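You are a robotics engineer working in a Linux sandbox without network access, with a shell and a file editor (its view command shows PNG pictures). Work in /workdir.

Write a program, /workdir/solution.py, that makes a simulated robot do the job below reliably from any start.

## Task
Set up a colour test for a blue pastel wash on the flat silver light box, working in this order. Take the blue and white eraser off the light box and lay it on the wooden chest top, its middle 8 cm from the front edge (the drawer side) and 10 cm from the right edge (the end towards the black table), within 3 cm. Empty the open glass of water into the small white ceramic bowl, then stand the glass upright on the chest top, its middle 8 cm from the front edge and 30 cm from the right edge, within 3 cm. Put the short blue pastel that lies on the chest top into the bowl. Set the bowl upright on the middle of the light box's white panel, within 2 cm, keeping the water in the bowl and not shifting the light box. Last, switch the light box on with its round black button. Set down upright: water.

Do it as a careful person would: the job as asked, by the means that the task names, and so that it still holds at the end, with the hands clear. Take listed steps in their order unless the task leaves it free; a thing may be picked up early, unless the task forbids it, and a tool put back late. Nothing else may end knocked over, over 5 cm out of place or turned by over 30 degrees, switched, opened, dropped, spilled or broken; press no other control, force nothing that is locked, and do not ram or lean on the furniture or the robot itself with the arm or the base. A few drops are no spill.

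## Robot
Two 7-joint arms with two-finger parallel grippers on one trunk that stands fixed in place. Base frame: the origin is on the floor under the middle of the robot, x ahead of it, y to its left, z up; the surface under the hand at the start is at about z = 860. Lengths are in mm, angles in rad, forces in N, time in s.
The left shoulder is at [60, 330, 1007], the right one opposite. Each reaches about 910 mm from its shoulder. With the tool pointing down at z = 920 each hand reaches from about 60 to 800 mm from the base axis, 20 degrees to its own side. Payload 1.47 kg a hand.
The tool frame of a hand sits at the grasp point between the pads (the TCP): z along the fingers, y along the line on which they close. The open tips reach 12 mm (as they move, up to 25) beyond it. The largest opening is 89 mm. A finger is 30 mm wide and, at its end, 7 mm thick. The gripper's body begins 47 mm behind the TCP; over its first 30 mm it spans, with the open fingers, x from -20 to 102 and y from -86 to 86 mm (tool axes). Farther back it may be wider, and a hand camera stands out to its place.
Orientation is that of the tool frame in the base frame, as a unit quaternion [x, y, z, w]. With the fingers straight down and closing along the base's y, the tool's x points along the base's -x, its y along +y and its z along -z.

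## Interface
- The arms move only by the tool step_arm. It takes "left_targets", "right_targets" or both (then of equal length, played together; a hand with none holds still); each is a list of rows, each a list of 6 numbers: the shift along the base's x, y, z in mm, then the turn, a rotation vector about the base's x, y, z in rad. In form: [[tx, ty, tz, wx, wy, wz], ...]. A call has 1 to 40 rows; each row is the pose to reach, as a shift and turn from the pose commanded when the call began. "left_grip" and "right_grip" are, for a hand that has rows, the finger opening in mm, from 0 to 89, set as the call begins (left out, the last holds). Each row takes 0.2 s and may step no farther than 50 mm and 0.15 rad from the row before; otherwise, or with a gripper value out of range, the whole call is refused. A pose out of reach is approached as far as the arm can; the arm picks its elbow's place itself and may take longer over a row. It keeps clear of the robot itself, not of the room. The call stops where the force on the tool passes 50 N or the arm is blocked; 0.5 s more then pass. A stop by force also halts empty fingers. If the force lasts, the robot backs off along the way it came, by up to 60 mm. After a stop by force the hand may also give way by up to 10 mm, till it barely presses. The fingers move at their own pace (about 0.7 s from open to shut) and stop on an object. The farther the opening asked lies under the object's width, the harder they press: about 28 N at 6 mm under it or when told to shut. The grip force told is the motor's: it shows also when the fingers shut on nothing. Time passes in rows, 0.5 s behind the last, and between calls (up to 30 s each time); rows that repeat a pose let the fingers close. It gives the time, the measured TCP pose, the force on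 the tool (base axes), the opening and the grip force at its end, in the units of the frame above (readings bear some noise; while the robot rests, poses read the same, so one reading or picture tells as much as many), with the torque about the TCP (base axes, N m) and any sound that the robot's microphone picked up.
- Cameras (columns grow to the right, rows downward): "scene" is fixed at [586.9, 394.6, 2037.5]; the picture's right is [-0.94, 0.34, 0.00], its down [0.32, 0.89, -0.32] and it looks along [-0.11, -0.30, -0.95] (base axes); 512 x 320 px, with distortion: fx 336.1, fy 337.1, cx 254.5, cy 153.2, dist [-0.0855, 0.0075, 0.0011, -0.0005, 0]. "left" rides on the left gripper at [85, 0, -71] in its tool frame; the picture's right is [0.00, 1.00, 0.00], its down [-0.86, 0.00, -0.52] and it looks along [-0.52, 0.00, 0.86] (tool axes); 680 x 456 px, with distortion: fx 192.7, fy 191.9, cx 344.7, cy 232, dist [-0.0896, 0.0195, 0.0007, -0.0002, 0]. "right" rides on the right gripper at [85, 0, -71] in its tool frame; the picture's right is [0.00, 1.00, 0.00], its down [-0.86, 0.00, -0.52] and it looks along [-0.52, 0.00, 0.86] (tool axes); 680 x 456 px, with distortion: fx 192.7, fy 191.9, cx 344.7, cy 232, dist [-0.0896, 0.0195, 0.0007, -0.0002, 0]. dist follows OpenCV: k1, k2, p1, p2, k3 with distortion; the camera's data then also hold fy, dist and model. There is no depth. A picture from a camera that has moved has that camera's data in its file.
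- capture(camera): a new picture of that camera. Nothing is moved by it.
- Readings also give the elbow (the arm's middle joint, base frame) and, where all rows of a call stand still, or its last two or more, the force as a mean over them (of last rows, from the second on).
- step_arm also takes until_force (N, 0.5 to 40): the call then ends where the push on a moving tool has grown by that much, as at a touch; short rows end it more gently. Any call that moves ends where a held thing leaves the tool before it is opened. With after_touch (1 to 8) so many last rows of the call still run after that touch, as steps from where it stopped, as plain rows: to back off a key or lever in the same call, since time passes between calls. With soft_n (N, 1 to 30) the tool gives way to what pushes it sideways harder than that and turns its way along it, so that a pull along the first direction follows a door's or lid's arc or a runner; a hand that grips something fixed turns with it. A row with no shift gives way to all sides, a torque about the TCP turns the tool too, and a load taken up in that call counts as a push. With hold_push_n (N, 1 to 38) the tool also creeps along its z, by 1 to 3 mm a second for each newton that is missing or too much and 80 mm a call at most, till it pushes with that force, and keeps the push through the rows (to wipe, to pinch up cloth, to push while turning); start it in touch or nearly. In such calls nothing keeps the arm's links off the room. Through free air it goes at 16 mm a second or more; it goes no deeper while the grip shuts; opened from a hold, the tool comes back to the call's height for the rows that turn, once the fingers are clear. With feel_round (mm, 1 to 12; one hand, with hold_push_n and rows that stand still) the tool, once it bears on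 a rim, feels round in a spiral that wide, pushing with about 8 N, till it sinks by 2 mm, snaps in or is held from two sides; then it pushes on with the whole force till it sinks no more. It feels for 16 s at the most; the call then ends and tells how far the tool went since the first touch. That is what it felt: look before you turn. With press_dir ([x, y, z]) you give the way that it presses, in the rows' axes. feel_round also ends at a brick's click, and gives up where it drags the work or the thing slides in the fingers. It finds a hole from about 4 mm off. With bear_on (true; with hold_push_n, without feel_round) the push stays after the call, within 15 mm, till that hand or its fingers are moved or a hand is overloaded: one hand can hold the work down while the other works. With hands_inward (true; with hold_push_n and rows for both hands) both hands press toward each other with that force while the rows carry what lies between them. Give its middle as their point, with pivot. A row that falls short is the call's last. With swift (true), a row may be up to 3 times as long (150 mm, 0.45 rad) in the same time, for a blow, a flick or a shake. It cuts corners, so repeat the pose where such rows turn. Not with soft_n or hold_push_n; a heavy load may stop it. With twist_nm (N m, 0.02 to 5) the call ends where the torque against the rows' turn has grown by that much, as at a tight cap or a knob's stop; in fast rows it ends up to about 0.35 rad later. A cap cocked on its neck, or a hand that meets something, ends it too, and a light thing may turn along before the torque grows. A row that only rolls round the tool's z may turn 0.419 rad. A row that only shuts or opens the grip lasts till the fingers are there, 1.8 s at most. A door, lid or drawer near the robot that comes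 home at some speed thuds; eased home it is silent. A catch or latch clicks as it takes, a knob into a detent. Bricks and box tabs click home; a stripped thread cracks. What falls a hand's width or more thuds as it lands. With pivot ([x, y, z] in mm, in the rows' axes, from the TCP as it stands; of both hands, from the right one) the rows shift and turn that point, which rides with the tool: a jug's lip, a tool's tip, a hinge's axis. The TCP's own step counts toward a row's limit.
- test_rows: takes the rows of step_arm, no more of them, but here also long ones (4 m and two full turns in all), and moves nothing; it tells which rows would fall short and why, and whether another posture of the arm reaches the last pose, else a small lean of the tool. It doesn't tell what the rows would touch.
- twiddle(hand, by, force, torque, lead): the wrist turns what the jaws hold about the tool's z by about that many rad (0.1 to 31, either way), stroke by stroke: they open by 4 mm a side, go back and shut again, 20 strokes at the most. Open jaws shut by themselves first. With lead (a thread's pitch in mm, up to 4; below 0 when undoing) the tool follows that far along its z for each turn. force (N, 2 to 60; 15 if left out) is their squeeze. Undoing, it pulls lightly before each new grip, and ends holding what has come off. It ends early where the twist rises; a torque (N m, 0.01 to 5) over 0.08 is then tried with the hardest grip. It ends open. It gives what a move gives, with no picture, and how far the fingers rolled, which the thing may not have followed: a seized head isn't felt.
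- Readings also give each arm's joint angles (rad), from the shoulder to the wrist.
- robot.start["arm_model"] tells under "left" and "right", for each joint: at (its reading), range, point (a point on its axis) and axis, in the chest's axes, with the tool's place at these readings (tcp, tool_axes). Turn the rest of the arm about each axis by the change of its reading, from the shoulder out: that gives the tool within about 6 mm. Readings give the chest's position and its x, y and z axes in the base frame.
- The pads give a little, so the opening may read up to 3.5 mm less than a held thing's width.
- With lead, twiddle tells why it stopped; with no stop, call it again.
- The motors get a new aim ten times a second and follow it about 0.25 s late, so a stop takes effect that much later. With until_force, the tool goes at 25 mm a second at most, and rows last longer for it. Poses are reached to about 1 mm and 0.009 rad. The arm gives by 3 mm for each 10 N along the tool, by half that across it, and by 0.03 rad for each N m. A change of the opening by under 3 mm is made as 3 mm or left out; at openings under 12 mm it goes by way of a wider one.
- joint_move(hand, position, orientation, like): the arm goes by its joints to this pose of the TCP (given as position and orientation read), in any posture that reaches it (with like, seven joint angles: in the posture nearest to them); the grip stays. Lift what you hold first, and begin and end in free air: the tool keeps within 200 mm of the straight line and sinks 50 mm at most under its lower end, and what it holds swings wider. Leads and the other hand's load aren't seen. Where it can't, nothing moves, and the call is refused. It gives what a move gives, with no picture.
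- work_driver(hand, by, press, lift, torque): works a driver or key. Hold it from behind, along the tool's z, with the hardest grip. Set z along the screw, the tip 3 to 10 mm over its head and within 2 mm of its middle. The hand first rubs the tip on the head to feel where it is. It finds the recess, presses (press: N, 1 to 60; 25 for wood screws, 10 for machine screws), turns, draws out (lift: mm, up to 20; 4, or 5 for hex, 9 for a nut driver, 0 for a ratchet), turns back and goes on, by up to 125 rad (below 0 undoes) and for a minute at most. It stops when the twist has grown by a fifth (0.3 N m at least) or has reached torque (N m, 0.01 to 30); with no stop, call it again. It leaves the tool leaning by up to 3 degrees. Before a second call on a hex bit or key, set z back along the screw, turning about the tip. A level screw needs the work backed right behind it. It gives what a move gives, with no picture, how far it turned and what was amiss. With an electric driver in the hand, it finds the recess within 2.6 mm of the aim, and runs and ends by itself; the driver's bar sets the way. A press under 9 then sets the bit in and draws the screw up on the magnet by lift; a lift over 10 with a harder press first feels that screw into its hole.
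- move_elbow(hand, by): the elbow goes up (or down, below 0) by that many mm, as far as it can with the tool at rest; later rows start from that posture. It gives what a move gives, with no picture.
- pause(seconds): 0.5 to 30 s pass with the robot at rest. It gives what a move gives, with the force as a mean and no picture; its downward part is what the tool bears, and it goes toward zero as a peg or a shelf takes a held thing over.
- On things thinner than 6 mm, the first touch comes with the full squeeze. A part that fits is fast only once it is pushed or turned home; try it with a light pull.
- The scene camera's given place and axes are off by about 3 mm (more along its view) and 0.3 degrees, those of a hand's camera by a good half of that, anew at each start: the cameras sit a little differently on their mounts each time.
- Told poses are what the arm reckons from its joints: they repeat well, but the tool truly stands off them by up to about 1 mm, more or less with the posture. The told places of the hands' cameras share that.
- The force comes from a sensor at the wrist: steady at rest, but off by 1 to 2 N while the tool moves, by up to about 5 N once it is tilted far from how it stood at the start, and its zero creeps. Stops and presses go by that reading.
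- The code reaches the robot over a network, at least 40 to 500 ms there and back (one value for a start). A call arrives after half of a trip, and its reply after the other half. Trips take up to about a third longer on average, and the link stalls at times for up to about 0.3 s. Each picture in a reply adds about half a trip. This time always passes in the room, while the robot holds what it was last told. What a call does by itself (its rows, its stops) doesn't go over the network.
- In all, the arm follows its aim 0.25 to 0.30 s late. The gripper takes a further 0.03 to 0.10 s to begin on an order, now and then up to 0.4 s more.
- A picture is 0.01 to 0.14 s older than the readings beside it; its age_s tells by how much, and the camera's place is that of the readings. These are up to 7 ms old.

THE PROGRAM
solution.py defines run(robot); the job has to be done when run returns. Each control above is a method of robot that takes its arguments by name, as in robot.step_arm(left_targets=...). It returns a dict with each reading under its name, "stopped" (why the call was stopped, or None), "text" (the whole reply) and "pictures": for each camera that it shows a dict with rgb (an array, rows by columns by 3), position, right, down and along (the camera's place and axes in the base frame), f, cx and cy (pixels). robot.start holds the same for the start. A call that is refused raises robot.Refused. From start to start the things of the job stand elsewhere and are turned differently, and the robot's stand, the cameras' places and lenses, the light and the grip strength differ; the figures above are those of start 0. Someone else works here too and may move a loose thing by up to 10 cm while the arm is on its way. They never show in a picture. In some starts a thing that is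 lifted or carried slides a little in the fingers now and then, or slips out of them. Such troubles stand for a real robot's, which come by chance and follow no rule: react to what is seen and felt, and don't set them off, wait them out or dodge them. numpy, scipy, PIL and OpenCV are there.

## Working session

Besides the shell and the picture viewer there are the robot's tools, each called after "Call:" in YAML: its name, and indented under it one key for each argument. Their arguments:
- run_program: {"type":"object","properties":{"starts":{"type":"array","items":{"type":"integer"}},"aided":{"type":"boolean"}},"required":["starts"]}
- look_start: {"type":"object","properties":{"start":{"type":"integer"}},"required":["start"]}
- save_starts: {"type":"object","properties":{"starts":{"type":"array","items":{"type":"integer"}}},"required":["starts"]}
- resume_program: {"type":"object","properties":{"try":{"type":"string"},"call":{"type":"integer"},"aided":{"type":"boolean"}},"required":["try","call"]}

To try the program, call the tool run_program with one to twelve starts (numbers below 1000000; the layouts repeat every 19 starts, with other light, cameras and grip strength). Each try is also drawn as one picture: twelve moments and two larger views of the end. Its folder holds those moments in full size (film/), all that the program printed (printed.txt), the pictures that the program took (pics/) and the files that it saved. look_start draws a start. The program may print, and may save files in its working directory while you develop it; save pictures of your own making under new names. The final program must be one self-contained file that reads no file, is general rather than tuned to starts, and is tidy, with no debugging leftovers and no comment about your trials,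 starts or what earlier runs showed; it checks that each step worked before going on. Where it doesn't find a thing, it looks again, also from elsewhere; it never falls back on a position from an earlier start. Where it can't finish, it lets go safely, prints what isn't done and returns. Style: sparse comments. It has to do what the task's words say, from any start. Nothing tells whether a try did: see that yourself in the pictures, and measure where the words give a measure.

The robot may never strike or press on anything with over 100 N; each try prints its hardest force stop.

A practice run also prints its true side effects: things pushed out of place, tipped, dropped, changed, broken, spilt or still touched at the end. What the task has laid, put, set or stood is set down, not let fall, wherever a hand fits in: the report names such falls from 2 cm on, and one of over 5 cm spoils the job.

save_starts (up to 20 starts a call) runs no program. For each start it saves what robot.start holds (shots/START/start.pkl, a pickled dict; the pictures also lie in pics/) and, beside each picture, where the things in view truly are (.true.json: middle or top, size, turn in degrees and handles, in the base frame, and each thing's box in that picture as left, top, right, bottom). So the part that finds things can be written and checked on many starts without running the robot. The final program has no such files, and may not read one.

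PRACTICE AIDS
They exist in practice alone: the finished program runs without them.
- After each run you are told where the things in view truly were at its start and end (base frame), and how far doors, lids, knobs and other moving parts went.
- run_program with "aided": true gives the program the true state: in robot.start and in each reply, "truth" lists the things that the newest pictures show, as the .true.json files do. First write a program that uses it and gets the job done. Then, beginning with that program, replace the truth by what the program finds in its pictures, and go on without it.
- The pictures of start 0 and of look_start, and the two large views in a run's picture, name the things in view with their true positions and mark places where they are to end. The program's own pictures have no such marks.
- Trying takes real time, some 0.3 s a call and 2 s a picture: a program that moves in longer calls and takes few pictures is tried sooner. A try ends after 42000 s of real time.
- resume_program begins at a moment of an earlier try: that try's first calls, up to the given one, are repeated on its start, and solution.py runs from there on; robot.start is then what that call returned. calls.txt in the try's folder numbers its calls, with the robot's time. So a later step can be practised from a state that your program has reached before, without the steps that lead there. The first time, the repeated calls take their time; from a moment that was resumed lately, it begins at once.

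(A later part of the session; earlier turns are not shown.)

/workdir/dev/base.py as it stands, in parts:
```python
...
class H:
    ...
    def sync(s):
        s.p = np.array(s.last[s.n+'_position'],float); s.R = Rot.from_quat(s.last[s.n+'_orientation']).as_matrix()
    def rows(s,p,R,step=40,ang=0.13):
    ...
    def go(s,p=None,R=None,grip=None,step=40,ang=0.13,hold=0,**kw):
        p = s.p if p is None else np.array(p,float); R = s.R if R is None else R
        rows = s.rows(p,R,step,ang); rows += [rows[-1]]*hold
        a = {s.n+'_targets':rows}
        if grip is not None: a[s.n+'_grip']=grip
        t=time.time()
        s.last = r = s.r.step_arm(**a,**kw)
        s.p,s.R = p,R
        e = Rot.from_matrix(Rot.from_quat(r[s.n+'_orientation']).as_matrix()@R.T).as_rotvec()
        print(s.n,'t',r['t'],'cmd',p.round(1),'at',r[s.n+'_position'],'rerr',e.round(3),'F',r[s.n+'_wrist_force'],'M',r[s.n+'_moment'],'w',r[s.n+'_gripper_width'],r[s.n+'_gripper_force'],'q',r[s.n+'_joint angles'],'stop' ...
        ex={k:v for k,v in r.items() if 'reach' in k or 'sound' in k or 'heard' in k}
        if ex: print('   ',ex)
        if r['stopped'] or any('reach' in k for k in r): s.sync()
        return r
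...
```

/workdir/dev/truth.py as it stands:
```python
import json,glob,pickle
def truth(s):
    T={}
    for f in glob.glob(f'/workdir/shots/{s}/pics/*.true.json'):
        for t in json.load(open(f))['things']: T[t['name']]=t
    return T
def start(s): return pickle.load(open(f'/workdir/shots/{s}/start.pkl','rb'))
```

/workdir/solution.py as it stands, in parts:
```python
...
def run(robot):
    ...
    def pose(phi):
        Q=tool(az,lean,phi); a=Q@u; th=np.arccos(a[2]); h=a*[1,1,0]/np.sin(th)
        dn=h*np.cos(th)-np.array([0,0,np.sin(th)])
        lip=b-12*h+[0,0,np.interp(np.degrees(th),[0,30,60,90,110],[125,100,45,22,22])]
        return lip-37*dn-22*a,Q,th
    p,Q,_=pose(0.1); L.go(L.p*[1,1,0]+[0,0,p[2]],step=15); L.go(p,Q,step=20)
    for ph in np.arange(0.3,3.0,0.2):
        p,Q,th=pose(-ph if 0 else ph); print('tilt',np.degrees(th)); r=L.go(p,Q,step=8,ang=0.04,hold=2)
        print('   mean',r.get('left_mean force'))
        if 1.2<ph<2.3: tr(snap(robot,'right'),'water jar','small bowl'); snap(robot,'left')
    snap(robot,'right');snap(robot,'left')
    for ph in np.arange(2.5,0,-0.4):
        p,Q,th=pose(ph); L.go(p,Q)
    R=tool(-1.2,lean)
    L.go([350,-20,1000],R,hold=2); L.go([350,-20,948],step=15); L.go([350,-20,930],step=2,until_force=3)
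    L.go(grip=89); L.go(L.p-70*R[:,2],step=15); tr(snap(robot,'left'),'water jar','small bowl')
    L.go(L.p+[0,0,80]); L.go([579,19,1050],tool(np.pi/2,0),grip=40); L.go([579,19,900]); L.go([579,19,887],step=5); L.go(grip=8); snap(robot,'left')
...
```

```bash
cd /workdir; grep -E '^(left|right) t|^    \{' runs/005_start0/printed.txt | head -26 | sed 's/rerr.* F / F/; s/M \[[^]]*\]//; s/at \[[^]]*\]//' | cut -c1-230
```

```text
right t 3.2 cmd [ 300. -330. 1200.]   F[0.2, 0.0, 0.0]  w 88.7 0.1 q [0.506, -0.709, -0.246, 1.927, -0.168, 1.901, -1.306] stop None 2.7s
right t 5.9 cmd [ 300. -400. 1080.]   F[0.2, -1.2, -0.1]  w 88.7 0.0 q [0.136, -1.351, -0.834, 2.679, 0.103, 1.243, -1.222] stop None 2.2s
left t 9.1 cmd [ 440.  290. 1100.]   F[0.6, 0.0, 0.5]  w 49.9 0.0 q [0.461, -0.335, -0.29, 1.981, -0.094, 1.485, -1.375] stop None 2.9s
left t 10.9 cmd [469. 290. 930.]   F[0.0, 0.0, 0.2]  w 49.9 0.0 q [0.443, -0.159, -0.335, 2.316, -0.063, 0.981, -1.422] stop None 1.6s
left t 12.4 cmd [469.  290.  907.5]   F[-0.1, -0.1, 0.0]  w 49.9 0.0 q [0.442, -0.124, -0.339, 2.351, -0.052, 0.911, -1.431] stop None 1.4s
left t 14.2 cmd [469.  290.  907.5]   F[0.0, 0.0, 0.2]  w 22.0 27.5 q [0.442, -0.124, -0.339, 2.351, -0.052, 0.911, -1.431] stop None 2.5s
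left t 15.6 cmd [ 469.  290. 1050.]   F[0.1, -0.1, -0.4]  w 22.0 27.4 q [0.435, -0.243, -0.298, 2.044, -0.072, 1.335, -1.408] stop None 2.0s
left t 19.9 cmd [ 350. -220. 1020.]   F[-0.1, 0.1, -0.3]  w 22.0 26.6 q [0.977, 0.548, 0.166, 1.143, -0.089, 1.454, -0.44] stop None 5.4s
left t 21.3 cmd [ 350. -220.  900.]   F[0.0, 0.0, -0.4]  w 22.0 27.3 q [0.958, 0.578, 0.171, 1.443, -0.105, 1.127, -0.424] stop None 1.9s
left t 24.0 cmd [ 350. -220.  880.]   F[0.0, 0.0, 0.6]  w 22.0 27.0 q [0.956, 0.595, 0.171, 1.463, -0.108, 1.094, -0.421] stop stopped in row 10 (left hand): the force on the tool changed by as much as was asked; the commanded pos
left t 25.0 cmd [ 350.6 -219.9  885.5]   F[0.1, 0.1, 0.1]  w 44.7 0.1 q [0.956, 0.595, 0.171, 1.463, -0.108, 1.093, -0.421] stop None 1.0s
left t 27.5 cmd [ 350. -220. 1050.]   F[-0.2, 0.1, 0.0]  w 44.7 0.1 q [0.972, 0.569, 0.192, 1.033, -0.105, 1.548, -0.433] stop None 2.0s
left t 30.3 cmd [ 485.8   35.3 1032.4]   F[0.7, -1.5, 0.0]  w 88.7 0.1 q [1.389, -0.328, -0.621, 2.501, 1.059, -0.113, -1.22] stop None 2.1s
left t 31.4 cmd [485.8  35.3 972.4]   F[0.7, -1.3, 0.0]  w 88.7 0.0 q [2.075, -0.531, -1.26, 2.581, 0.853, -0.438, -1.206] stop None 1.0s
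left t 34.6 cmd [520.   0. 938.]   F[0.6, -1.2, 0.1]  w 88.7 0.1 q [2.499, -0.611, -1.67, 2.442, 0.716, -0.531, -1.162] stop None 1.9s
left t 36.2 cmd [520.   0. 938.]   F[1.2, -1.0, 0.3]  w 73.7 28.2 q [2.499, -0.611, -1.67, 2.442, 0.716, -0.531, -1.162] stop None 1.3s
left t 38.7 cmd [ 520.    0. 1008.]   F[0.7, -1.4, -2.4]  w 73.7 27.9 q [2.15, -0.316, -1.347, 2.388, 0.883, -0.241, -1.119] stop None 2.5s
left t 39.7 cmd [ 520.     0.  1008.2]   F[0.7, -1.5, -2.3]  w 73.7 27.9 q [2.15, -0.316, -1.347, 2.388, 0.883, -0.241, -1.121] stop None 0.8s
left t 41.9 cmd [ 494.4 -201.8 1008.2]   F[0.8, -1.3, -2.3]  w 73.7 27.8 q [3.06, -0.899, -1.611, 1.848, 1.276, -0.894, -1.894] stop None 10.5s
    {'left hand out of reach, approached as far as the arm can': 'row 8 (row 8: joint 1 at its end (1 is at the shoulder); short by 7.0 mm and 0.0 rad)'}
left t 42.8 cmd [ 498.3 -202.3 1006.9]   F[0.7, -1.1, -2.4]  w 73.7 27.8 q [3.06, -0.897, -1.611, 1.85, 1.274, -0.892, -1.892] stop None 3.2s
    {'left hand out of reach, approached as far as the arm can': 'row 1 (row 1: joint 1 at its end (1 is at the shoulder); short by 8.0 mm and 0.035 rad)'}
left t 43.6 cmd [ 501.3 -204.  1006. ]   F[0.6, -1.1, -2.4]  w 73.7 27.7 q [3.06, -0.897, -1.611, 1.85, 1.274, -0.892, -1.892] stop None 1.2s
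    {'left hand out of reach, approached as far as the arm can': 'row 1 (row 1: joint 1 at its end (1 is at the shoulder); short by 6.0 mm and 0.035 rad)'}
left t 44.5 cmd [ 503.5 -206.6 1002.6]   F[0.6, -1.2, -2.3]  w 73.7 28.0 q [3.06, -0.897, -1.611, 1.85, 1.274, -0.892, -1.892] stop None 1.1s
    {'left hand out of reach, approached as far as the arm can': 'row 1 (row 1: joint 1 at its end (1 is at the shoulder); short by 4.0 mm and 0.035 rad)'}
```

```bash
cd /workdir/dev; cat > kin.py <<'E'
import numpy as np, re
from scipy.spatial.transform import Rotation as Rot
from truth import *
class Kin:
    def __init__(s,st,side):
        m=st['arm_model'][side]; o=np.array(st['chest position'])
        s.at=np.array(m['at']); s.rng=np.array(m['range']); s.pt=np.array(m['point'])+o; s.ax=np.array(m['axis']); s.ax/=np.linalg.norm(s.ax,axis=1)[:,None]
        s.tcp=np.array(m['tcp'])+o; s.R=Rot.from_matrix(np.array(m['tool_axes']).T).as_matrix()
    def fk(s,q):
        R=np.eye(3); t=np.zeros(3); P=[];A=[]
        for i in range(7):
            P.append(R@s.pt[i]+t); A.append(R@s.ax[i])
            Q=Rot.from_rotvec(s.ax[i]*(q[i]-s.at[i])).as_matrix()
            t=t+R@(s.pt[i]-Q@s.pt[i]); R=R@Q
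        return R@s.tcp+t,R@s.R,np.array(P),np.array(A)
    def jac(s,q):
        p,R,P,A=s.fk(q); return p,R,np.vstack([np.cross(A,p-P).T/1000,A.T])
    def ik(s,q,p,R,k=0,ref=None,it=6,W=None):
        q=q.copy()
        for i in range(it):
            p0,R0,J=s.jac(q); e=np.r_[(p-p0)/1000,Rot.from_matrix(R@R0.T).as_rotvec()]
            Ji=J.T@np.linalg.inv(J@J.T+1e-6*np.eye(6)); q+=Ji@e
            if k and i==0: q+=(np.eye(7)-Ji@J)@(ref-q)*k
        return q
def logs(f):
    out=[]
    for l in open(f):
        m=re.match(r'(left|right) t .* q (\[[^]]*\])',l)
        if m: out.append((m[1],np.array(eval(m[2]))))
    return out
if __name__=='__main__':
    np.set_printoptions(precision=2,suppress=True,linewidth=200)
    st=start(0); K={n:Kin(st,n) for n in('left','right')}
    for f in ('003','005'):
        cur={n:K[n].at.copy() for n in K}
        for n,q1 in logs(f'../runs/{f}_start0/printed.txt')[:19]:
            k=K[n]; q=cur[n]; p0,R0,_,_=k.fk(q); p1,R1,_,_=k.fk(q1); w=Rot.from_matrix(R1@R0.T).as_rotvec()
            N=max(1,int(np.ceil(max(np.linalg.norm(p1-p0)/40,np.linalg.norm(w)/.13))))
            for i in range(1,N+1): q=k.ik(q,p0+(p1-p0)*i/N,Rot.from_rotvec(w*i/N).as_matrix()@R0)
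            J=k.jac(q1)[2]; nv=np.linalg.svd(J)[2][-1]; nv*=np.sign(nv[0])
            print(n[0],N,q1,'drift %.3f'%((q1-q)@nv),'mid %.2f'%((k.rng.mean(1)-q1)@nv),'home %.2f'%((k.at-q1)@nv))
            cur[n]=q1
E
python3 kin.py
```

```text
l 13 [ 0.45 -0.43 -0.22  1.63 -0.09  1.93 -1.35] drift -0.019 mid -0.17 home -0.02
l 13 [ 0.04 -0.56 -0.02  1.85 -0.02  1.55  0.02] drift -0.009 mid -0.07 home -0.10
r 13 [ 0.7  -0.35 -0.2   1.57 -0.07  1.91 -1.08] drift -0.038 mid -0.48 home -0.00
r 13 [ 0.37 -0.38  0.17  2.08 -0.25  0.98  0.64] drift 0.027 mid -0.39 home 0.02
r 6 [ 0.28 -0.67  0.01  2.85 -0.32  0.46  0.55] drift -0.023 mid -0.48 home -0.80
r 10 [ 0.94 -0.95 -1.04  2.48 -0.28  0.99 -1.03] drift 0.046 mid -0.65 home -1.11
r 3 [ 1.   -1.11 -1.49  2.66 -0.32  0.68 -1.33] drift -0.018 mid -0.21 home -1.08
r 6 [ 0.54 -0.93 -0.34  2.82 -0.22  0.64 -0.11] drift 0.045 mid -0.52 home -0.94
r 6 [ 0.56 -0.15  0.11  2.31 -0.27  0.47  0.49] drift -0.023 mid -0.42 home 0.19
r 4 [-0.54 -0.59  0.96  2.59 -1.25 -0.34  1.6 ] drift 0.160 mid 2.34 home 4.60
r 2 [-0.82 -0.78  1.28  2.69 -0.89 -0.56  1.42] drift 0.011 mid 2.15 home 4.23
r 8 [ 0.74 -0.32 -0.21  1.98 -0.06  1.48  0.55] drift -0.618 mid -0.82 home -0.28
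l 7 [ 0.05 -0.7   0.08  2.76 -0.02  0.55  0.14] drift -0.004 mid -0.04 home -0.60
l 5 [ 0.22 -0.68  0.36  2.55  0.14  1.06  0.46] drift 0.001 mid 0.04 home -0.35
l 6 [ 0.05 -0.26  0.02  1.78  0.01  1.62  0.07] drift 0.001 mid -0.03 home 0.38
l 16 [ 0.9  -0.16 -1.07  2.35  1.22  1.5  -2.27] drift 0.059 mid -0.88 home -0.47
r 4 [ 0.79  0.09 -0.11  1.7   0.01  1.36  0.68] drift -0.035 mid -0.59 home 0.47
r 13 [ 0.71  0.09 -0.02  1.7   0.    1.35 -0.88] drift -0.040 mid -0.55 home 0.51
r 13 [ 0.74  0.08 -0.05  1.7   0.01  1.35  0.68] drift -0.036 mid -0.51 home 0.54
r 13 [ 0.51 -0.71 -0.25  1.93 -0.17  1.9  -1.31] drift -0.029 mid -0.15 home -0.15
r 10 [ 0.14 -1.35 -0.83  2.68  0.1   1.24 -1.22] drift 0.009 mid -0.12 home -0.88
l 13 [ 0.46 -0.34 -0.29  1.98 -0.09  1.49 -1.38] drift -0.021 mid -0.30 home 0.03
l 5 [ 0.44 -0.16 -0.34  2.32 -0.06  0.98 -1.42] drift -0.020 mid -0.40 home 0.11
l 1 [ 0.44 -0.12 -0.34  2.35 -0.05  0.91 -1.43] drift -0.002 mid -0.43 home 0.13
l 1 [ 0.44 -0.12 -0.34  2.35 -0.05  0.91 -1.43] drift 0.000 mid -0.43 home 0.13
l 4 [ 0.43 -0.24 -0.3   2.04 -0.07  1.33 -1.41] drift -0.019 mid -0.33 home 0.11
l 14 [ 0.98  0.55  0.17  1.14 -0.09  1.45 -0.44] drift 0.053 mid -0.36 home 0.71
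l 4 [ 0.96  0.58  0.17  1.44 -0.1   1.13 -0.42] drift -0.015 mid -0.40 home 0.79
l 1 [ 0.96  0.59  0.17  1.46 -0.11  1.09 -0.42] drift -0.003 mid -0.39 home 0.80
l 1 [ 0.96  0.59  0.17  1.46 -0.11  1.09 -0.42] drift 0.000 mid -0.39 home 0.80
l 5 [ 0.97  0.57  0.19  1.03 -0.1   1.55 -0.43] drift -0.017 mid -0.28 home 0.75
l 10 [ 1.39 -0.33 -0.62  2.5   1.06 -0.11 -1.22] drift 0.144 mid 0.98 home -0.46
l 2 [ 2.08 -0.53 -1.26  2.58  0.85 -0.44 -1.21] drift -0.162 mid -2.14 home -0.37
l 2 [ 2.5  -0.61 -1.67  2.44  0.72 -0.53 -1.16] drift -0.034 mid 1.18 home -0.39
l 1 [ 2.5  -0.61 -1.67  2.44  0.72 -0.53 -1.16] drift 0.000 mid 1.18 home -0.39
l 2 [ 2.15 -0.32 -1.35  2.39  0.88 -0.24 -1.12] drift -0.049 mid -1.70 home 0.10
l 1 [ 2.15 -0.32 -1.35  2.39  0.88 -0.24 -1.12] drift 0.001 mid -1.71 home 0.10
l 4 [ 3.06 -0.9  -1.61  1.85  1.28 -0.89 -1.89] drift -1.525 mid 0.84 home 0.64
```

```bash
cd /workdir; mkdir -p src; cat > src/1_head.py <<'E'
"""Colour test for a blue pastel wash: eraser off, water and pastel into the bowl, bowl on, light on.

Lengths are in mm, angles in rad. Poses are 4 x 4 matrices in the base frame.
"""
from collections import namedtuple
from itertools import product

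import cv2
import numpy as np
from scipy.spatial.transform import Rotation, Slerp

TOP = 860.0
BOX_SIZE, BOX_HEIGHT = np.array([320.0, 420.0]), 22.0
GLASS_RADIUS, GLASS_HEIGHT = 37.0, 100.0
BOWL_RADIUS, BOWL_HEIGHT, BOWL_FLOOR, BOWL_FLARE = 59.0, 46.0, 7.0, 0.3
SIZE = {"eraser": (62.0, 22.0, 12.0), "pastel": (29.0, 13.5, 13.0)}
FROM_EDGES = {"eraser": (80.0, 100.0), "glass": (80.0, 300.0)}
WIDE_OPEN = 89.0
POUR_TILT = np.radians(106)
UP = np.array([0.0, 0.0, 1.0])

Plan = namedtuple("Plan", "cost arm path joints choice")


class Stuck(Exception):
    """A step cannot be finished."""


# ---------------------------------------------------------------- geometry

def shift(*xyz):
    pose = np.eye(4)
    pose[:3, 3] = np.hstack(xyz)
    return pose


def turn(axis, angle):
    i, j = {"x": (1, 2), "y": (2, 0), "z": (0, 1)}[axis]
    pose = np.eye(4)
    pose[i, i] = pose[j, j] = np.cos(angle)
    pose[j, i], pose[i, j] = np.sin(angle), -np.sin(angle)
    return pose


def place(pose):
    return pose[..., :3, 3]


def yaw_of(pose):
    return np.arctan2(pose[1, 0], pose[0, 0])


def apply(pose, points):
    return np.asarray(points, float) @ np.swapaxes(pose[..., :3, :3], -1, -2) + place(pose)[..., None, :]


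def apart(a, b):
    return np.linalg.norm(place(a)[:2] - place(b)[:2])


def raised(pose, by):
    return shift(0, 0, by) @ pose


def at_least(pose, z):
    return raised(pose, max(0.0, z - pose[2, 3]))


def wrap(angle):
    return (angle + np.pi) % (2 * np.pi) - np.pi


def compass(count):
    return np.arange(count) * 2 * np.pi / count


def ring(radius, z, count):
    return np.c_[radius * np.cos(compass(count)), radius * np.sin(compass(count)), np.full(count, z)]


def pointing(azimuth, lean, roll=0.0):
    """Fingers down and leaning towards the azimuth; unrolled, the camera is on that side."""
    return turn("z", azimuth) @ turn("y", -lean) @ turn("x", np.pi) @ turn("z", roll)


def resample(poses, at):
    knots = np.arange(len(poses))
    out = np.tile(np.eye(4), (len(at), 1, 1))
    out[:, :3, :3] = Slerp(knots, Rotation.from_matrix(poses[:, :3, :3]))(at).as_matrix()
    out[:, :3, 3] = np.transpose([np.interp(at, knots, column) for column in place(poses).T])
    return out


def lengths(poses, step, angle):
    """Way gone at each pose, counted in steps of that shift or turn."""
    turns = Rotation.from_matrix(poses[:, :3, :3])
    parts = np.maximum(np.linalg.norm(np.diff(place(poses), axis=0), axis=1) / step,
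                       (turns[1:] * turns[:-1].inv()).magnitude() / angle)
    return np.r_[0, np.cumsum(parts + 1e-6)]


def through(*poses):
    poses = np.array(poses)
    counts = np.ceil(np.diff(lengths(poses, 20, 0.14))).astype(int)
    return resample(poses, np.hstack([0] + [k + np.arange(1, n + 1) / n for k, n in enumerate(counts)]))

E
cat > src/2_arm.py <<'E'

# ---------------------------------------------------------------- arms

def tip_reach(opening):
    """How far the finger tips stand beyond the TCP; the linkage swings them out as they shut."""
    return np.sqrt(55.0 ** 2 - (opening / 2 - 8.2) ** 2) - 29.3


def finger_balls(opening):
    y, z = opening / 2, tip_reach(opening)
    one = [(x, y + 3.5, z - 3.5, 3.5) for x in (-11.5, 0, 11.5)]
    one += [(x, y + 6, z - back, 7) for x in (-9, 9) for back in (17, 32)]
    return np.vstack([one, np.multiply(one, (1, -1, 1, 1))])


def body_balls(opening):
    y, z = opening / 2, tip_reach(opening)
    side = [(0, y + 18, z - 55, 13), (0, y + 32, z - 78, 11), (0, 31, -69, 24), (0, 22, -100, 31)]
    middle = [(0, 0, -69, 23), (0, 0, -135, 42), (0, 0, -175, 45), (0, 0, -215, 47), (0, 0, -255, 52),
              (-42, 0, -101, 27), (92, 0, -82, 21), (62, 0, -108, 12)]
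    return np.vstack([side, np.multiply(side, (1, -1, 1, 1)), middle])


class Arm:
    """One arm's kinematics and moves. `state` holds the robot's latest readings."""

    def __init__(self, robot, side, state):
        self.robot, self.side, self.state = robot, side, state
        model = robot.start["arm_model"][side]
        trunk = shift(robot.start["chest position"])
        trunk[:3, :3] = np.transpose(robot.start["chest axes"])
        self.zero, self.limits = np.array(model["at"]), np.array(model["range"])
        self.points = apply(trunk, model["point"])
        self.axes = np.array(model["axis"]) @ trunk[:3, :3].T
        self.tool = shift(model["tcp"])
        self.tool[:3, :3] = np.transpose(model["tool_axes"])
        self.tool = trunk @ self.tool
        self.shoulder = self.points[0]
        # The elbow is neither folded nor stretched, and the wrist stays off its straight, singular posture.
        self.limits[3], self.limits[5] = (0.55, 2.9), (0.22, 2.7)

    def read(self, name):
        return np.array(self.state[f"{self.side}_{name}"], float)

    @property
    def pose(self):
        pose = shift(self.read("position"))
        pose[:3, :3] = Rotation.from_quat(self.read("orientation")).as_matrix()
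        return pose

    @property
    def joints(self):
        return self.read("joint angles")

    @property
    def opening(self):
        return float(self.read("gripper_width"))

    def bearing(self, pose):
        x, y, _ = place(pose) - self.shoulder
        return np.arctan2(y, x)

    def chain(self, joints):
        """Tool poses, joint places and joint axes for a batch of postures."""
        frame = np.tile(np.eye(4), (len(joints), 1, 1))
        link, points, axes = frame.copy(), [], []
        for point, axis, angle in zip(self.points, self.axes, (joints - self.zero).T):
            points.append(frame[:, :3, :3] @ point + place(frame))
            axes.append(frame[:, :3, :3] @ axis)
            link[:, :3, :3] = Rotation.from_rotvec(angle[:, None] * axis).as_matrix()
            link[:, :3, 3] = point - link[:, :3, :3] @ point
            frame = frame @ link
        return frame @ self.tool, np.stack(points, 1), np.stack(axes, 1)

    def follow(self, joints, paths):
        """Postures and joint places along a batch of paths, by least joint motion as the robot does it."""
        joints = np.tile(joints, (len(paths), 1))
        postures, places, misses = [], [], []
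        for goal in paths.swapaxes(0, 1):
            for _ in range(3):
                tool, points, axes = self.chain(joints)
                error = np.c_[(place(goal) - place(tool)) / 1000,
                              Rotation.from_matrix(goal[:, :3, :3] @ tool[:, :3, :3].swapaxes(1, 2)).as_rotvec()]
                rates = np.dstack([np.cross(axes, place(tool)[:, None] - points) / 1000, axes])
                square = rates.swapaxes(1, 2) @ rates + 1e-5 * np.eye(6)
                joints = joints + np.clip((rates @ np.linalg.solve(square, error[..., None]))[..., 0], -0.3, 0.3)
            postures.append(joints)
            places.append(points)
            misses.append(np.linalg.norm(error, axis=1))
        return np.stack(postures, 1), np.stack(places, 1), np.max(misses, axis=0)

    @staticmethod
    def link_balls(places):
        shoulder, elbow, wrist = places[..., 0, :], places[..., 3, :], places[..., 5, :]
        centres = [wrist + (elbow - wrist) * part for part in (0, 0.2, 0.4, 0.6, 0.8, 1)]
        centres += [elbow + (shoulder - elbow) * part for part in (0.33, 0.67, 1)]
        return np.stack(centres, -2), np.array([62, 55, 55, 60, 70, 75, 70, 70, 70.0])

    def swing(self, start, end):
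        """A free way between two poses that winds the wrist in the direction it has room for."""
        leans, twists = [], []
        for pose in (start, end):
            axis = np.cross(-UP, pose[:3, 2])
            lean = axis * np.arccos(np.clip(-pose[2, 2], -1, 1)) / max(np.linalg.norm(axis), 1e-9)
            twist = yaw_of(Rotation.from_rotvec(-lean).as_matrix() @ pose[:3, :3])
            leans.append(lean)
            twists.append(self.bearing(pose) + wrap(twist - self.bearing(pose)))
        way = []
        for part in np.linspace(0, 1, 5):
            pose = shift(place(start) + part * (place(end) - place(start)))
            pose[:3, :3] = Rotation.from_rotvec(leans[0] + part * (leans[1] - leans[0])).as_matrix()
            way.append(pose @ pointing(twists[0] + part * (twists[1] - twists[0]), 0))
        return way

    def send(self, rows, grip=None, **options):
        """Plays rows; returns why they were cut short, or None."""
        options[f"{self.side}_targets"] = np.asarray(rows, float).tolist()
        if grip is not None:
            options[f"{self.side}_grip"] = float(np.clip(grip, 0, WIDE_OPEN))
        reply = self.robot.step_arm(**options)
        self.state.update(reply)
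        return reply["stopped"] or ("out of reach" if "out of reach" in reply["text"] else None)

    def rows_to(self, poses):
        now = self.pose
        return np.c_[place(poses) - place(now), Rotation.from_matrix(poses[:, :3, :3] @ now[:3, :3].T).as_rotvec()]

    def play(self, poses, step=35.0, angle=0.11, **options):
        """Goes through the poses with a soft start and end; returns why it was cut short, or None."""
        poses = np.array([self.pose, *poses])
        gone = lengths(poses, step, angle)
        calls = int(np.ceil(gone[-1] / 36))
        count = int(np.ceil(gone[-1] / calls)) + 3
        pace = np.minimum(np.minimum(np.arange(1, count + 1), np.arange(count, 0, -1)), 4)
        for call in range(calls):
            at = np.interp((call + np.cumsum(pace) / pace.sum()) * gone[-1] / calls, gone, np.arange(len(poses)))
            stop = self.send(self.rows_to(resample(poses, at)), **options)
            if stop:
                return stop
        return None

    def feel(self, way, force, step=2.0):
        """Goes straight on until it touches something; returns why it stopped, or None."""
        count = int(np.clip(np.ceil(np.linalg.norm(way) / step), 1, 40))
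        return self.send(np.outer(np.arange(1, count + 1) / count, np.r_[way, 0, 0, 0]), until_force=force)

    def grip(self, opening):
        self.send(np.zeros((3, 6)), grip=opening)
        return self.opening

    def load(self, seconds=1.0):
        self.state.update(self.robot.pause(seconds=seconds))
        return -self.read("mean force")[2]

    def can_follow(self, path):
        picks = np.unique(np.linspace(0, len(path) - 1, 24).round().astype(int))
        reply = self.robot.test_rows(**{f"{self.side}_targets": self.rows_to(path[picks]).tolist()})
        return "fall short" not in reply["text"]


# ---------------------------------------------------------------- planning

class Room:
    """What is known of the things' poses, and how far a move keeps from them."""

    def __init__(self):
        self.things, self.bystanders = {}, []
        self.chest_size = None

    def on_chest(self, depth, width):
        """Pose on the chest top, measured from its front and right edges."""
        return self.things["chest"] @ shift(depth, width, 0)

    def posts(self, ignore=()):
        """Everything that stands about, as upright cylinders (x, y, radius, top)."""
        shapes = {"glass": [(0, GLASS_RADIUS, GLASS_HEIGHT)], "bowl": [(0, BOWL_RADIUS + 1, BOWL_HEIGHT)],
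                  "eraser": [(x, 14, 12) for x in (-20, 0, 20)], "pastel": [(x, 8, 13) for x in (-7, 7)]}
        posts = list(self.bystanders)
        for name in shapes.keys() & self.things.keys() - set(ignore):
            for along, radius, height in shapes[name]:
                x, y, z = place(self.things[name] @ shift(along, 0, height))
                posts.append((x, y, radius, z))
        return posts

    def gaps(self, centres, radii, ignore=()):
        """For each obstacle, the gap to the nearest of the balls."""
        def outside(aside, above):
            far = np.hypot(np.maximum(aside, 0), np.maximum(above, 0))
            return far + np.minimum(np.maximum(aside, above), 0)

        x, y, z = np.moveaxis(centres, -1, 0)
        for px, py, radius, top in self.posts(ignore):
            yield (outside(np.hypot(x - px, y - py) - radius, z - top) - radii).min(-1)
        if "box" in self.things and "box" not in ignore:
            local = apply(np.linalg.inv(self.things["box"]), centres)
            yield (outside((np.abs(local[..., :2]) - BOX_SIZE / 2).max(-1), local[..., 2]) - radii).min(-1)

    def surround_gaps(self, centres, radii):
        """Gaps to the top, to the walls behind and left of the chest, and to the table on its right."""
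        yield (centres[..., 2] - TOP - radii).min(-1)
        if "chest" in self.things:
            depth, width, _ = np.moveaxis(apply(np.linalg.inv(self.things["chest"]), centres), -1, 0)
            yield (self.chest_size[0] + 10 - depth - radii).min(-1)
            yield (self.chest_size[1] + 10 - width - radii).min(-1)
            yield (np.maximum(width + 190, 130 - depth) - radii).min(-1)

    def rank(self, arm, options, opening, joints=None, load=None, ignore=()):
        """The feasible ones of the options (extra cost, path, choice) as plans, best first."""
        longest = max(len(path) for _, path, _ in options)
        paths = np.array([path[np.minimum(np.arange(longest), len(path) - 1)] for _, path, _ in options])
        postures, places, miss = arm.follow(arm.joints if joints is None else joints, paths)
        slack = np.minimum(postures - arm.limits[:, 0], arm.limits[:, 1] - postures)
        fine = (miss < 0.004) & (slack.min(1) > np.minimum(slack[:, 0] - 0.05, 0)).all(1)
        cost = np.array([extra for extra, _, _ in options]) + (np.clip(1 - slack.min(1) / 0.4, 0, 2) ** 2).sum(1)
        cost += 0.02 * np.linalg.norm(np.diff(postures, axis=1), axis=2).sum(1)
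        kept = np.flatnonzero(fine)
        if not len(kept):
            return []

        body = body_balls(opening)
        front = np.vstack([finger_balls(opening)] + ([] if load is None else [load]))
        links, link_radii = arm.link_balls(places[kept])
        centres, radii = np.concatenate([apply(paths[kept], body[:, :3]), links], 2), np.r_[body[:, 3], link_radii]
        gaps = np.array([*self.gaps(centres, radii, ignore), *self.surround_gaps(centres, radii),
                         *self.gaps(apply(paths[kept], front[:, :3]), front[:, 3], ignore)])
        clear = (gaps.min(2) > np.minimum(gaps[:, :, 0] - 1, 2)).all(0)
        close = np.clip(1 - gaps / 25, 0, 2) ** 2
        cost[kept] += (2 * close.max(2) + 2 * close.mean(2)).sum(0)
        plans = [Plan(cost[k], arm, options[k][1], postures[k, -1], options[k][2]) for k in kept[clear]]
        return sorted(plans, key=lambda plan: plan.cost)

E
cat > dev/plantest.py <<'E'
import sys,time,types
from truth import *
exec(open('../src/1_head.py').read()+open('../src/2_arm.py').read())
np.set_printoptions(precision=2,suppress=True,linewidth=200)
def mkroom(s):
    T=truth(s); r=Room(); c=np.array(T['chest top']['top'])
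    r.things['chest']=shift(c+[-264,-430,0]); r.chest_size=(520,860)
    P=lambda n,z:shift(*T[n]['centre'][:2],z)@turn('z',np.radians(T[n]['yaw']))
    r.things.update(box=shift(*T['light box']['centre'][:2],882),glass=shift(*T['water jar']['centre'][:2],860),bowl=shift(*T['small bowl']['centre'][:2],860),pastel=P('cobalt pastel',860),eraser=r.on_chest(80,100))
    r.bystanders=[(*place(r.on_chest(380,230))[:2],37,992),(*place(r.on_chest(380,90))[:2],52,1086)]
    return r
def pour(bowl,az,lip,sw,extra,tilts):
    out=[]
    for t in tilts:
        h=min(100*np.cos(t),44/np.tan(t+1e-6)) if t<np.pi/2 else 0
        out.append(shift(place(bowl))@turn('z',az+lip+sw*t/POUR_TILT)@shift(-16,0,BOWL_HEIGHT+14+extra+h)@turn('y',t)@shift(-GLASS_RADIUS,0,-GLASS_HEIGHT)@turn('z',-lip))
    return np.array(out)
for s in range(19):
    st=start(s); rb=types.SimpleNamespace(start=st); room=mkroom(s); t0=time.time()
    for side in('left','right'):
        arm=Arm(rb,side,dict(st))
        home=shift(330,330 if side=='left' else -330,1250)@pointing(0,0.3)
        q=arm.follow(arm.joints,through(*arm.swing(arm.pose,home))[None])[0][0,-1]
        best=None
        for lean in np.radians([35,45,55]):
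            hold=shift(0,0,78)@pointing(0,lean)
            opts=[]
            for az in compass(24):
                g=room.things['glass']@turn('z',az)@hold; pre=raised(g@shift(0,0,-45),25)
                opts.append((0,through(*arm.swing(home,at_least(pre,1100)),pre,g@shift(0,0,-45),g),az))
            G=room.rank(arm,opts,89,q,ignore=['glass'])
            balls=np.vstack([ring(29,z,10) for z in(8,36,64,92)]); load=np.c_[apply(np.linalg.inv(hold),balls),np.full(len(balls),8)]
            for g in G[:2]:
                opts=[]
                for az,lip,sw in product(compass(12),(-.6,0,.6),(-1.6,-.8,0,.8,1.6)):
                    if abs(wrap(az-g.choice))>1.7: continue
                    w=pour(room.things['bowl'],az,lip,sw,0,np.linspace(0.5,POUR_TILT,10))@hold
                    up=shift(place(w[0]))@pointing(az,lean)
                    opts.append((0.1*abs(lip)+0.1*abs(sw),through(g.path[-1],raised(g.path[-1],62),at_least(up,1000),*w),(az,lip,sw)))
                Pp=room.rank(arm,opts,74,g.joints,load,['glass'])
                if not Pp: continue
                p=Pp[0]; az,lip,sw=p.choice
                w=pour(room.things['bowl'],az,lip,sw,0,np.linspace(POUR_TILT,0,10))@hold
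                opts=[]
                for a in compass(24):
                    e=room.on_chest(80,300)@turn('z',a)@hold
                    opts.append((0,through(*w,raised(e,62),e,e@shift(0,0,-45)),a))
                D=room.rank(arm,opts,89,p.joints,None,['glass'])
                if D:
                    c=(g.cost+p.cost+D[0].cost,np.degrees([lean,wrap(g.choice),wrap(az),lip,sw,wrap(D[0].choice)]).round(),np.array([g.cost,p.cost,D[0].cost]),len(Pp))
                    if best is None or c[0]<best[0]: best=c
        print(s,side,best and best[1:],'%.1f'%(time.time()-t0),flush=True)
E
cd dev; python3 plantest.py
```

```text
0 left (array([  55., -105.,  -90.,  -34.,    0., -120.]), array([0.06, 1.7 , 0.86]), 3) 1.8
0 right (array([ 55., -30., -60.,   0.,   0., -30.]), array([0.08, 1.58, 0.07]), 32) 3.8
1 left (array([  55.,  -90.,  -90.,    0.,  -46., -120.]), array([0.06, 1.36, 0.07]), 8) 1.7
1 right (array([ 55., -15., -90.,   0.,   0., -60.]), array([0.07, 1.31, 0.1 ]), 20) 3.7
2 left (array([  55.,  -90.,  -90.,  -34.,    0., -120.]), array([0.06, 2.58, 2.63]), 2) 1.6
2 right (array([ 55., -45., -60.,   0.,   0., -15.]), array([0.08, 1.25, 0.35]), 18) 3.5
3 left (array([55., 30.,  0., 34.,  0., 60.]), array([0.05, 1.53, 0.94]), 2) 1.8
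3 right (array([ 55., -45., -90.,   0.,   0., -75.]), array([0.07, 1.27, 0.14]), 19) 4.0
4 left (array([  55.,  -90.,  -90.,   34.,   92., -120.]), array([0.06, 1.78, 0.93]), 1) 1.7
4 right (array([ 55., -30., -60.,  34.,  92., -45.]), array([0.08, 1.57, 0.82]), 15) 3.7
5 left (array([  55.,  -75., -120.,   34.,   92., -150.]), array([0.06, 1.83, 0.82]), 6) 1.8
5 right (array([ 55., -45., -60.,   0.,   0., -45.]), array([0.08, 1.45, 0.07]), 25) 3.8
6 left (array([  55.,  -90.,  -90.,  -34.,    0., -135.]), array([0.07, 2.27, 2.45]), 1) 1.7
6 right (array([ 55., -30., -60.,  34.,  92., -30.]), array([0.08, 1.53, 0.82]), 15) 3.8
7 left (array([55., 15., 30.,  0.,  0., 60.]), array([0.05, 1.28, 0.06]), 9) 1.7
7 right (array([ 55., 135.,  90.,   0.,   0., 135.]), array([0.07, 1.27, 0.06]), 18) 3.7
8 left (array([  55.,  -90.,  -90.,  -34.,    0., -120.]), array([0.06, 1.41, 0.84]), 3) 1.6
8 right (array([ 55., -30., -90.,   0.,   0., -60.]), array([0.07, 1.29, 0.09]), 27) 3.5
9 left (array([55., 30.,  0., 34.,  0., 45.]), array([0.05, 1.35, 0.81]), 4) 1.7
9 right (array([ 55., -30., -60.,   0.,   0., -45.]), array([0.06, 1.25, 0.05]), 29) 3.6
10 left (array([  55.,  -90.,  -90.,  -34.,    0., -120.]), array([0.06, 1.6 , 0.89]), 6) 1.7
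10 right (array([ 55., -45., -90.,   0.,   0., -45.]), array([0.09, 1.3 , 0.1 ]), 7) 3.5
11 left (array([  55.,  -90.,  -90.,  -34.,    0., -120.]), array([0.07, 1.33, 0.81]), 3) 1.8
11 right (array([ 55., -30., -60.,   0.,   0., -30.]), array([0.07, 1.25, 0.07]), 34) 3.9
12 left (array([  55.,  -75.,  -90.,   34.,   92., -105.]), array([0.06, 1.52, 0.83]), 2) 1.7
12 right (array([ 55., -15., -60.,   0.,   0., -45.]), array([0.07, 1.26, 0.07]), 18) 3.7
13 left (array([55.,  0., 30.,  0.,  0., 60.]), array([0.08, 1.29, 0.06]), 12) 1.8
13 right (array([ 55., -30., -60.,   0.,   0., -60.]), array([0.42, 1.63, 0.07]), 29) 3.8
14 left (array([  55.,  -90.,  -90.,    0.,  -46., -120.]), array([0.07, 1.36, 0.07]), 9) 1.7
14 right (array([ 55., -30., -90.,   0.,   0., -90.]), array([0.06, 1.29, 0.07]), 24) 3.6
15 left None 1.4
15 right None 2.9
16 left (array([  55.,  -90.,  -90.,    0.,  -46., -105.]), array([0.07, 1.35, 0.06]), 10) 1.6
16 right (array([ 55.,  75.,  90.,   0.,   0., 120.]), array([0.07, 1.29, 0.07]), 33) 3.4
17 left (array([55., 15.,  0., 34.,  0., 45.]), array([0.09, 1.55, 0.8 ]), 5) 1.7
17 right (array([ 55., -15., -60.,   0.,   0., -30.]), array([0.07, 1.5 , 0.07]), 25) 3.8
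18 left (array([55., 30.,  0., 34.,  0., 45.]), array([0.05, 1.33, 0.81]), 3) 1.8
18 right (array([ 55., -30., -60.,   0.,   0., -45.]), array([0.06, 1.24, 0.06]), 21) 3.9
```

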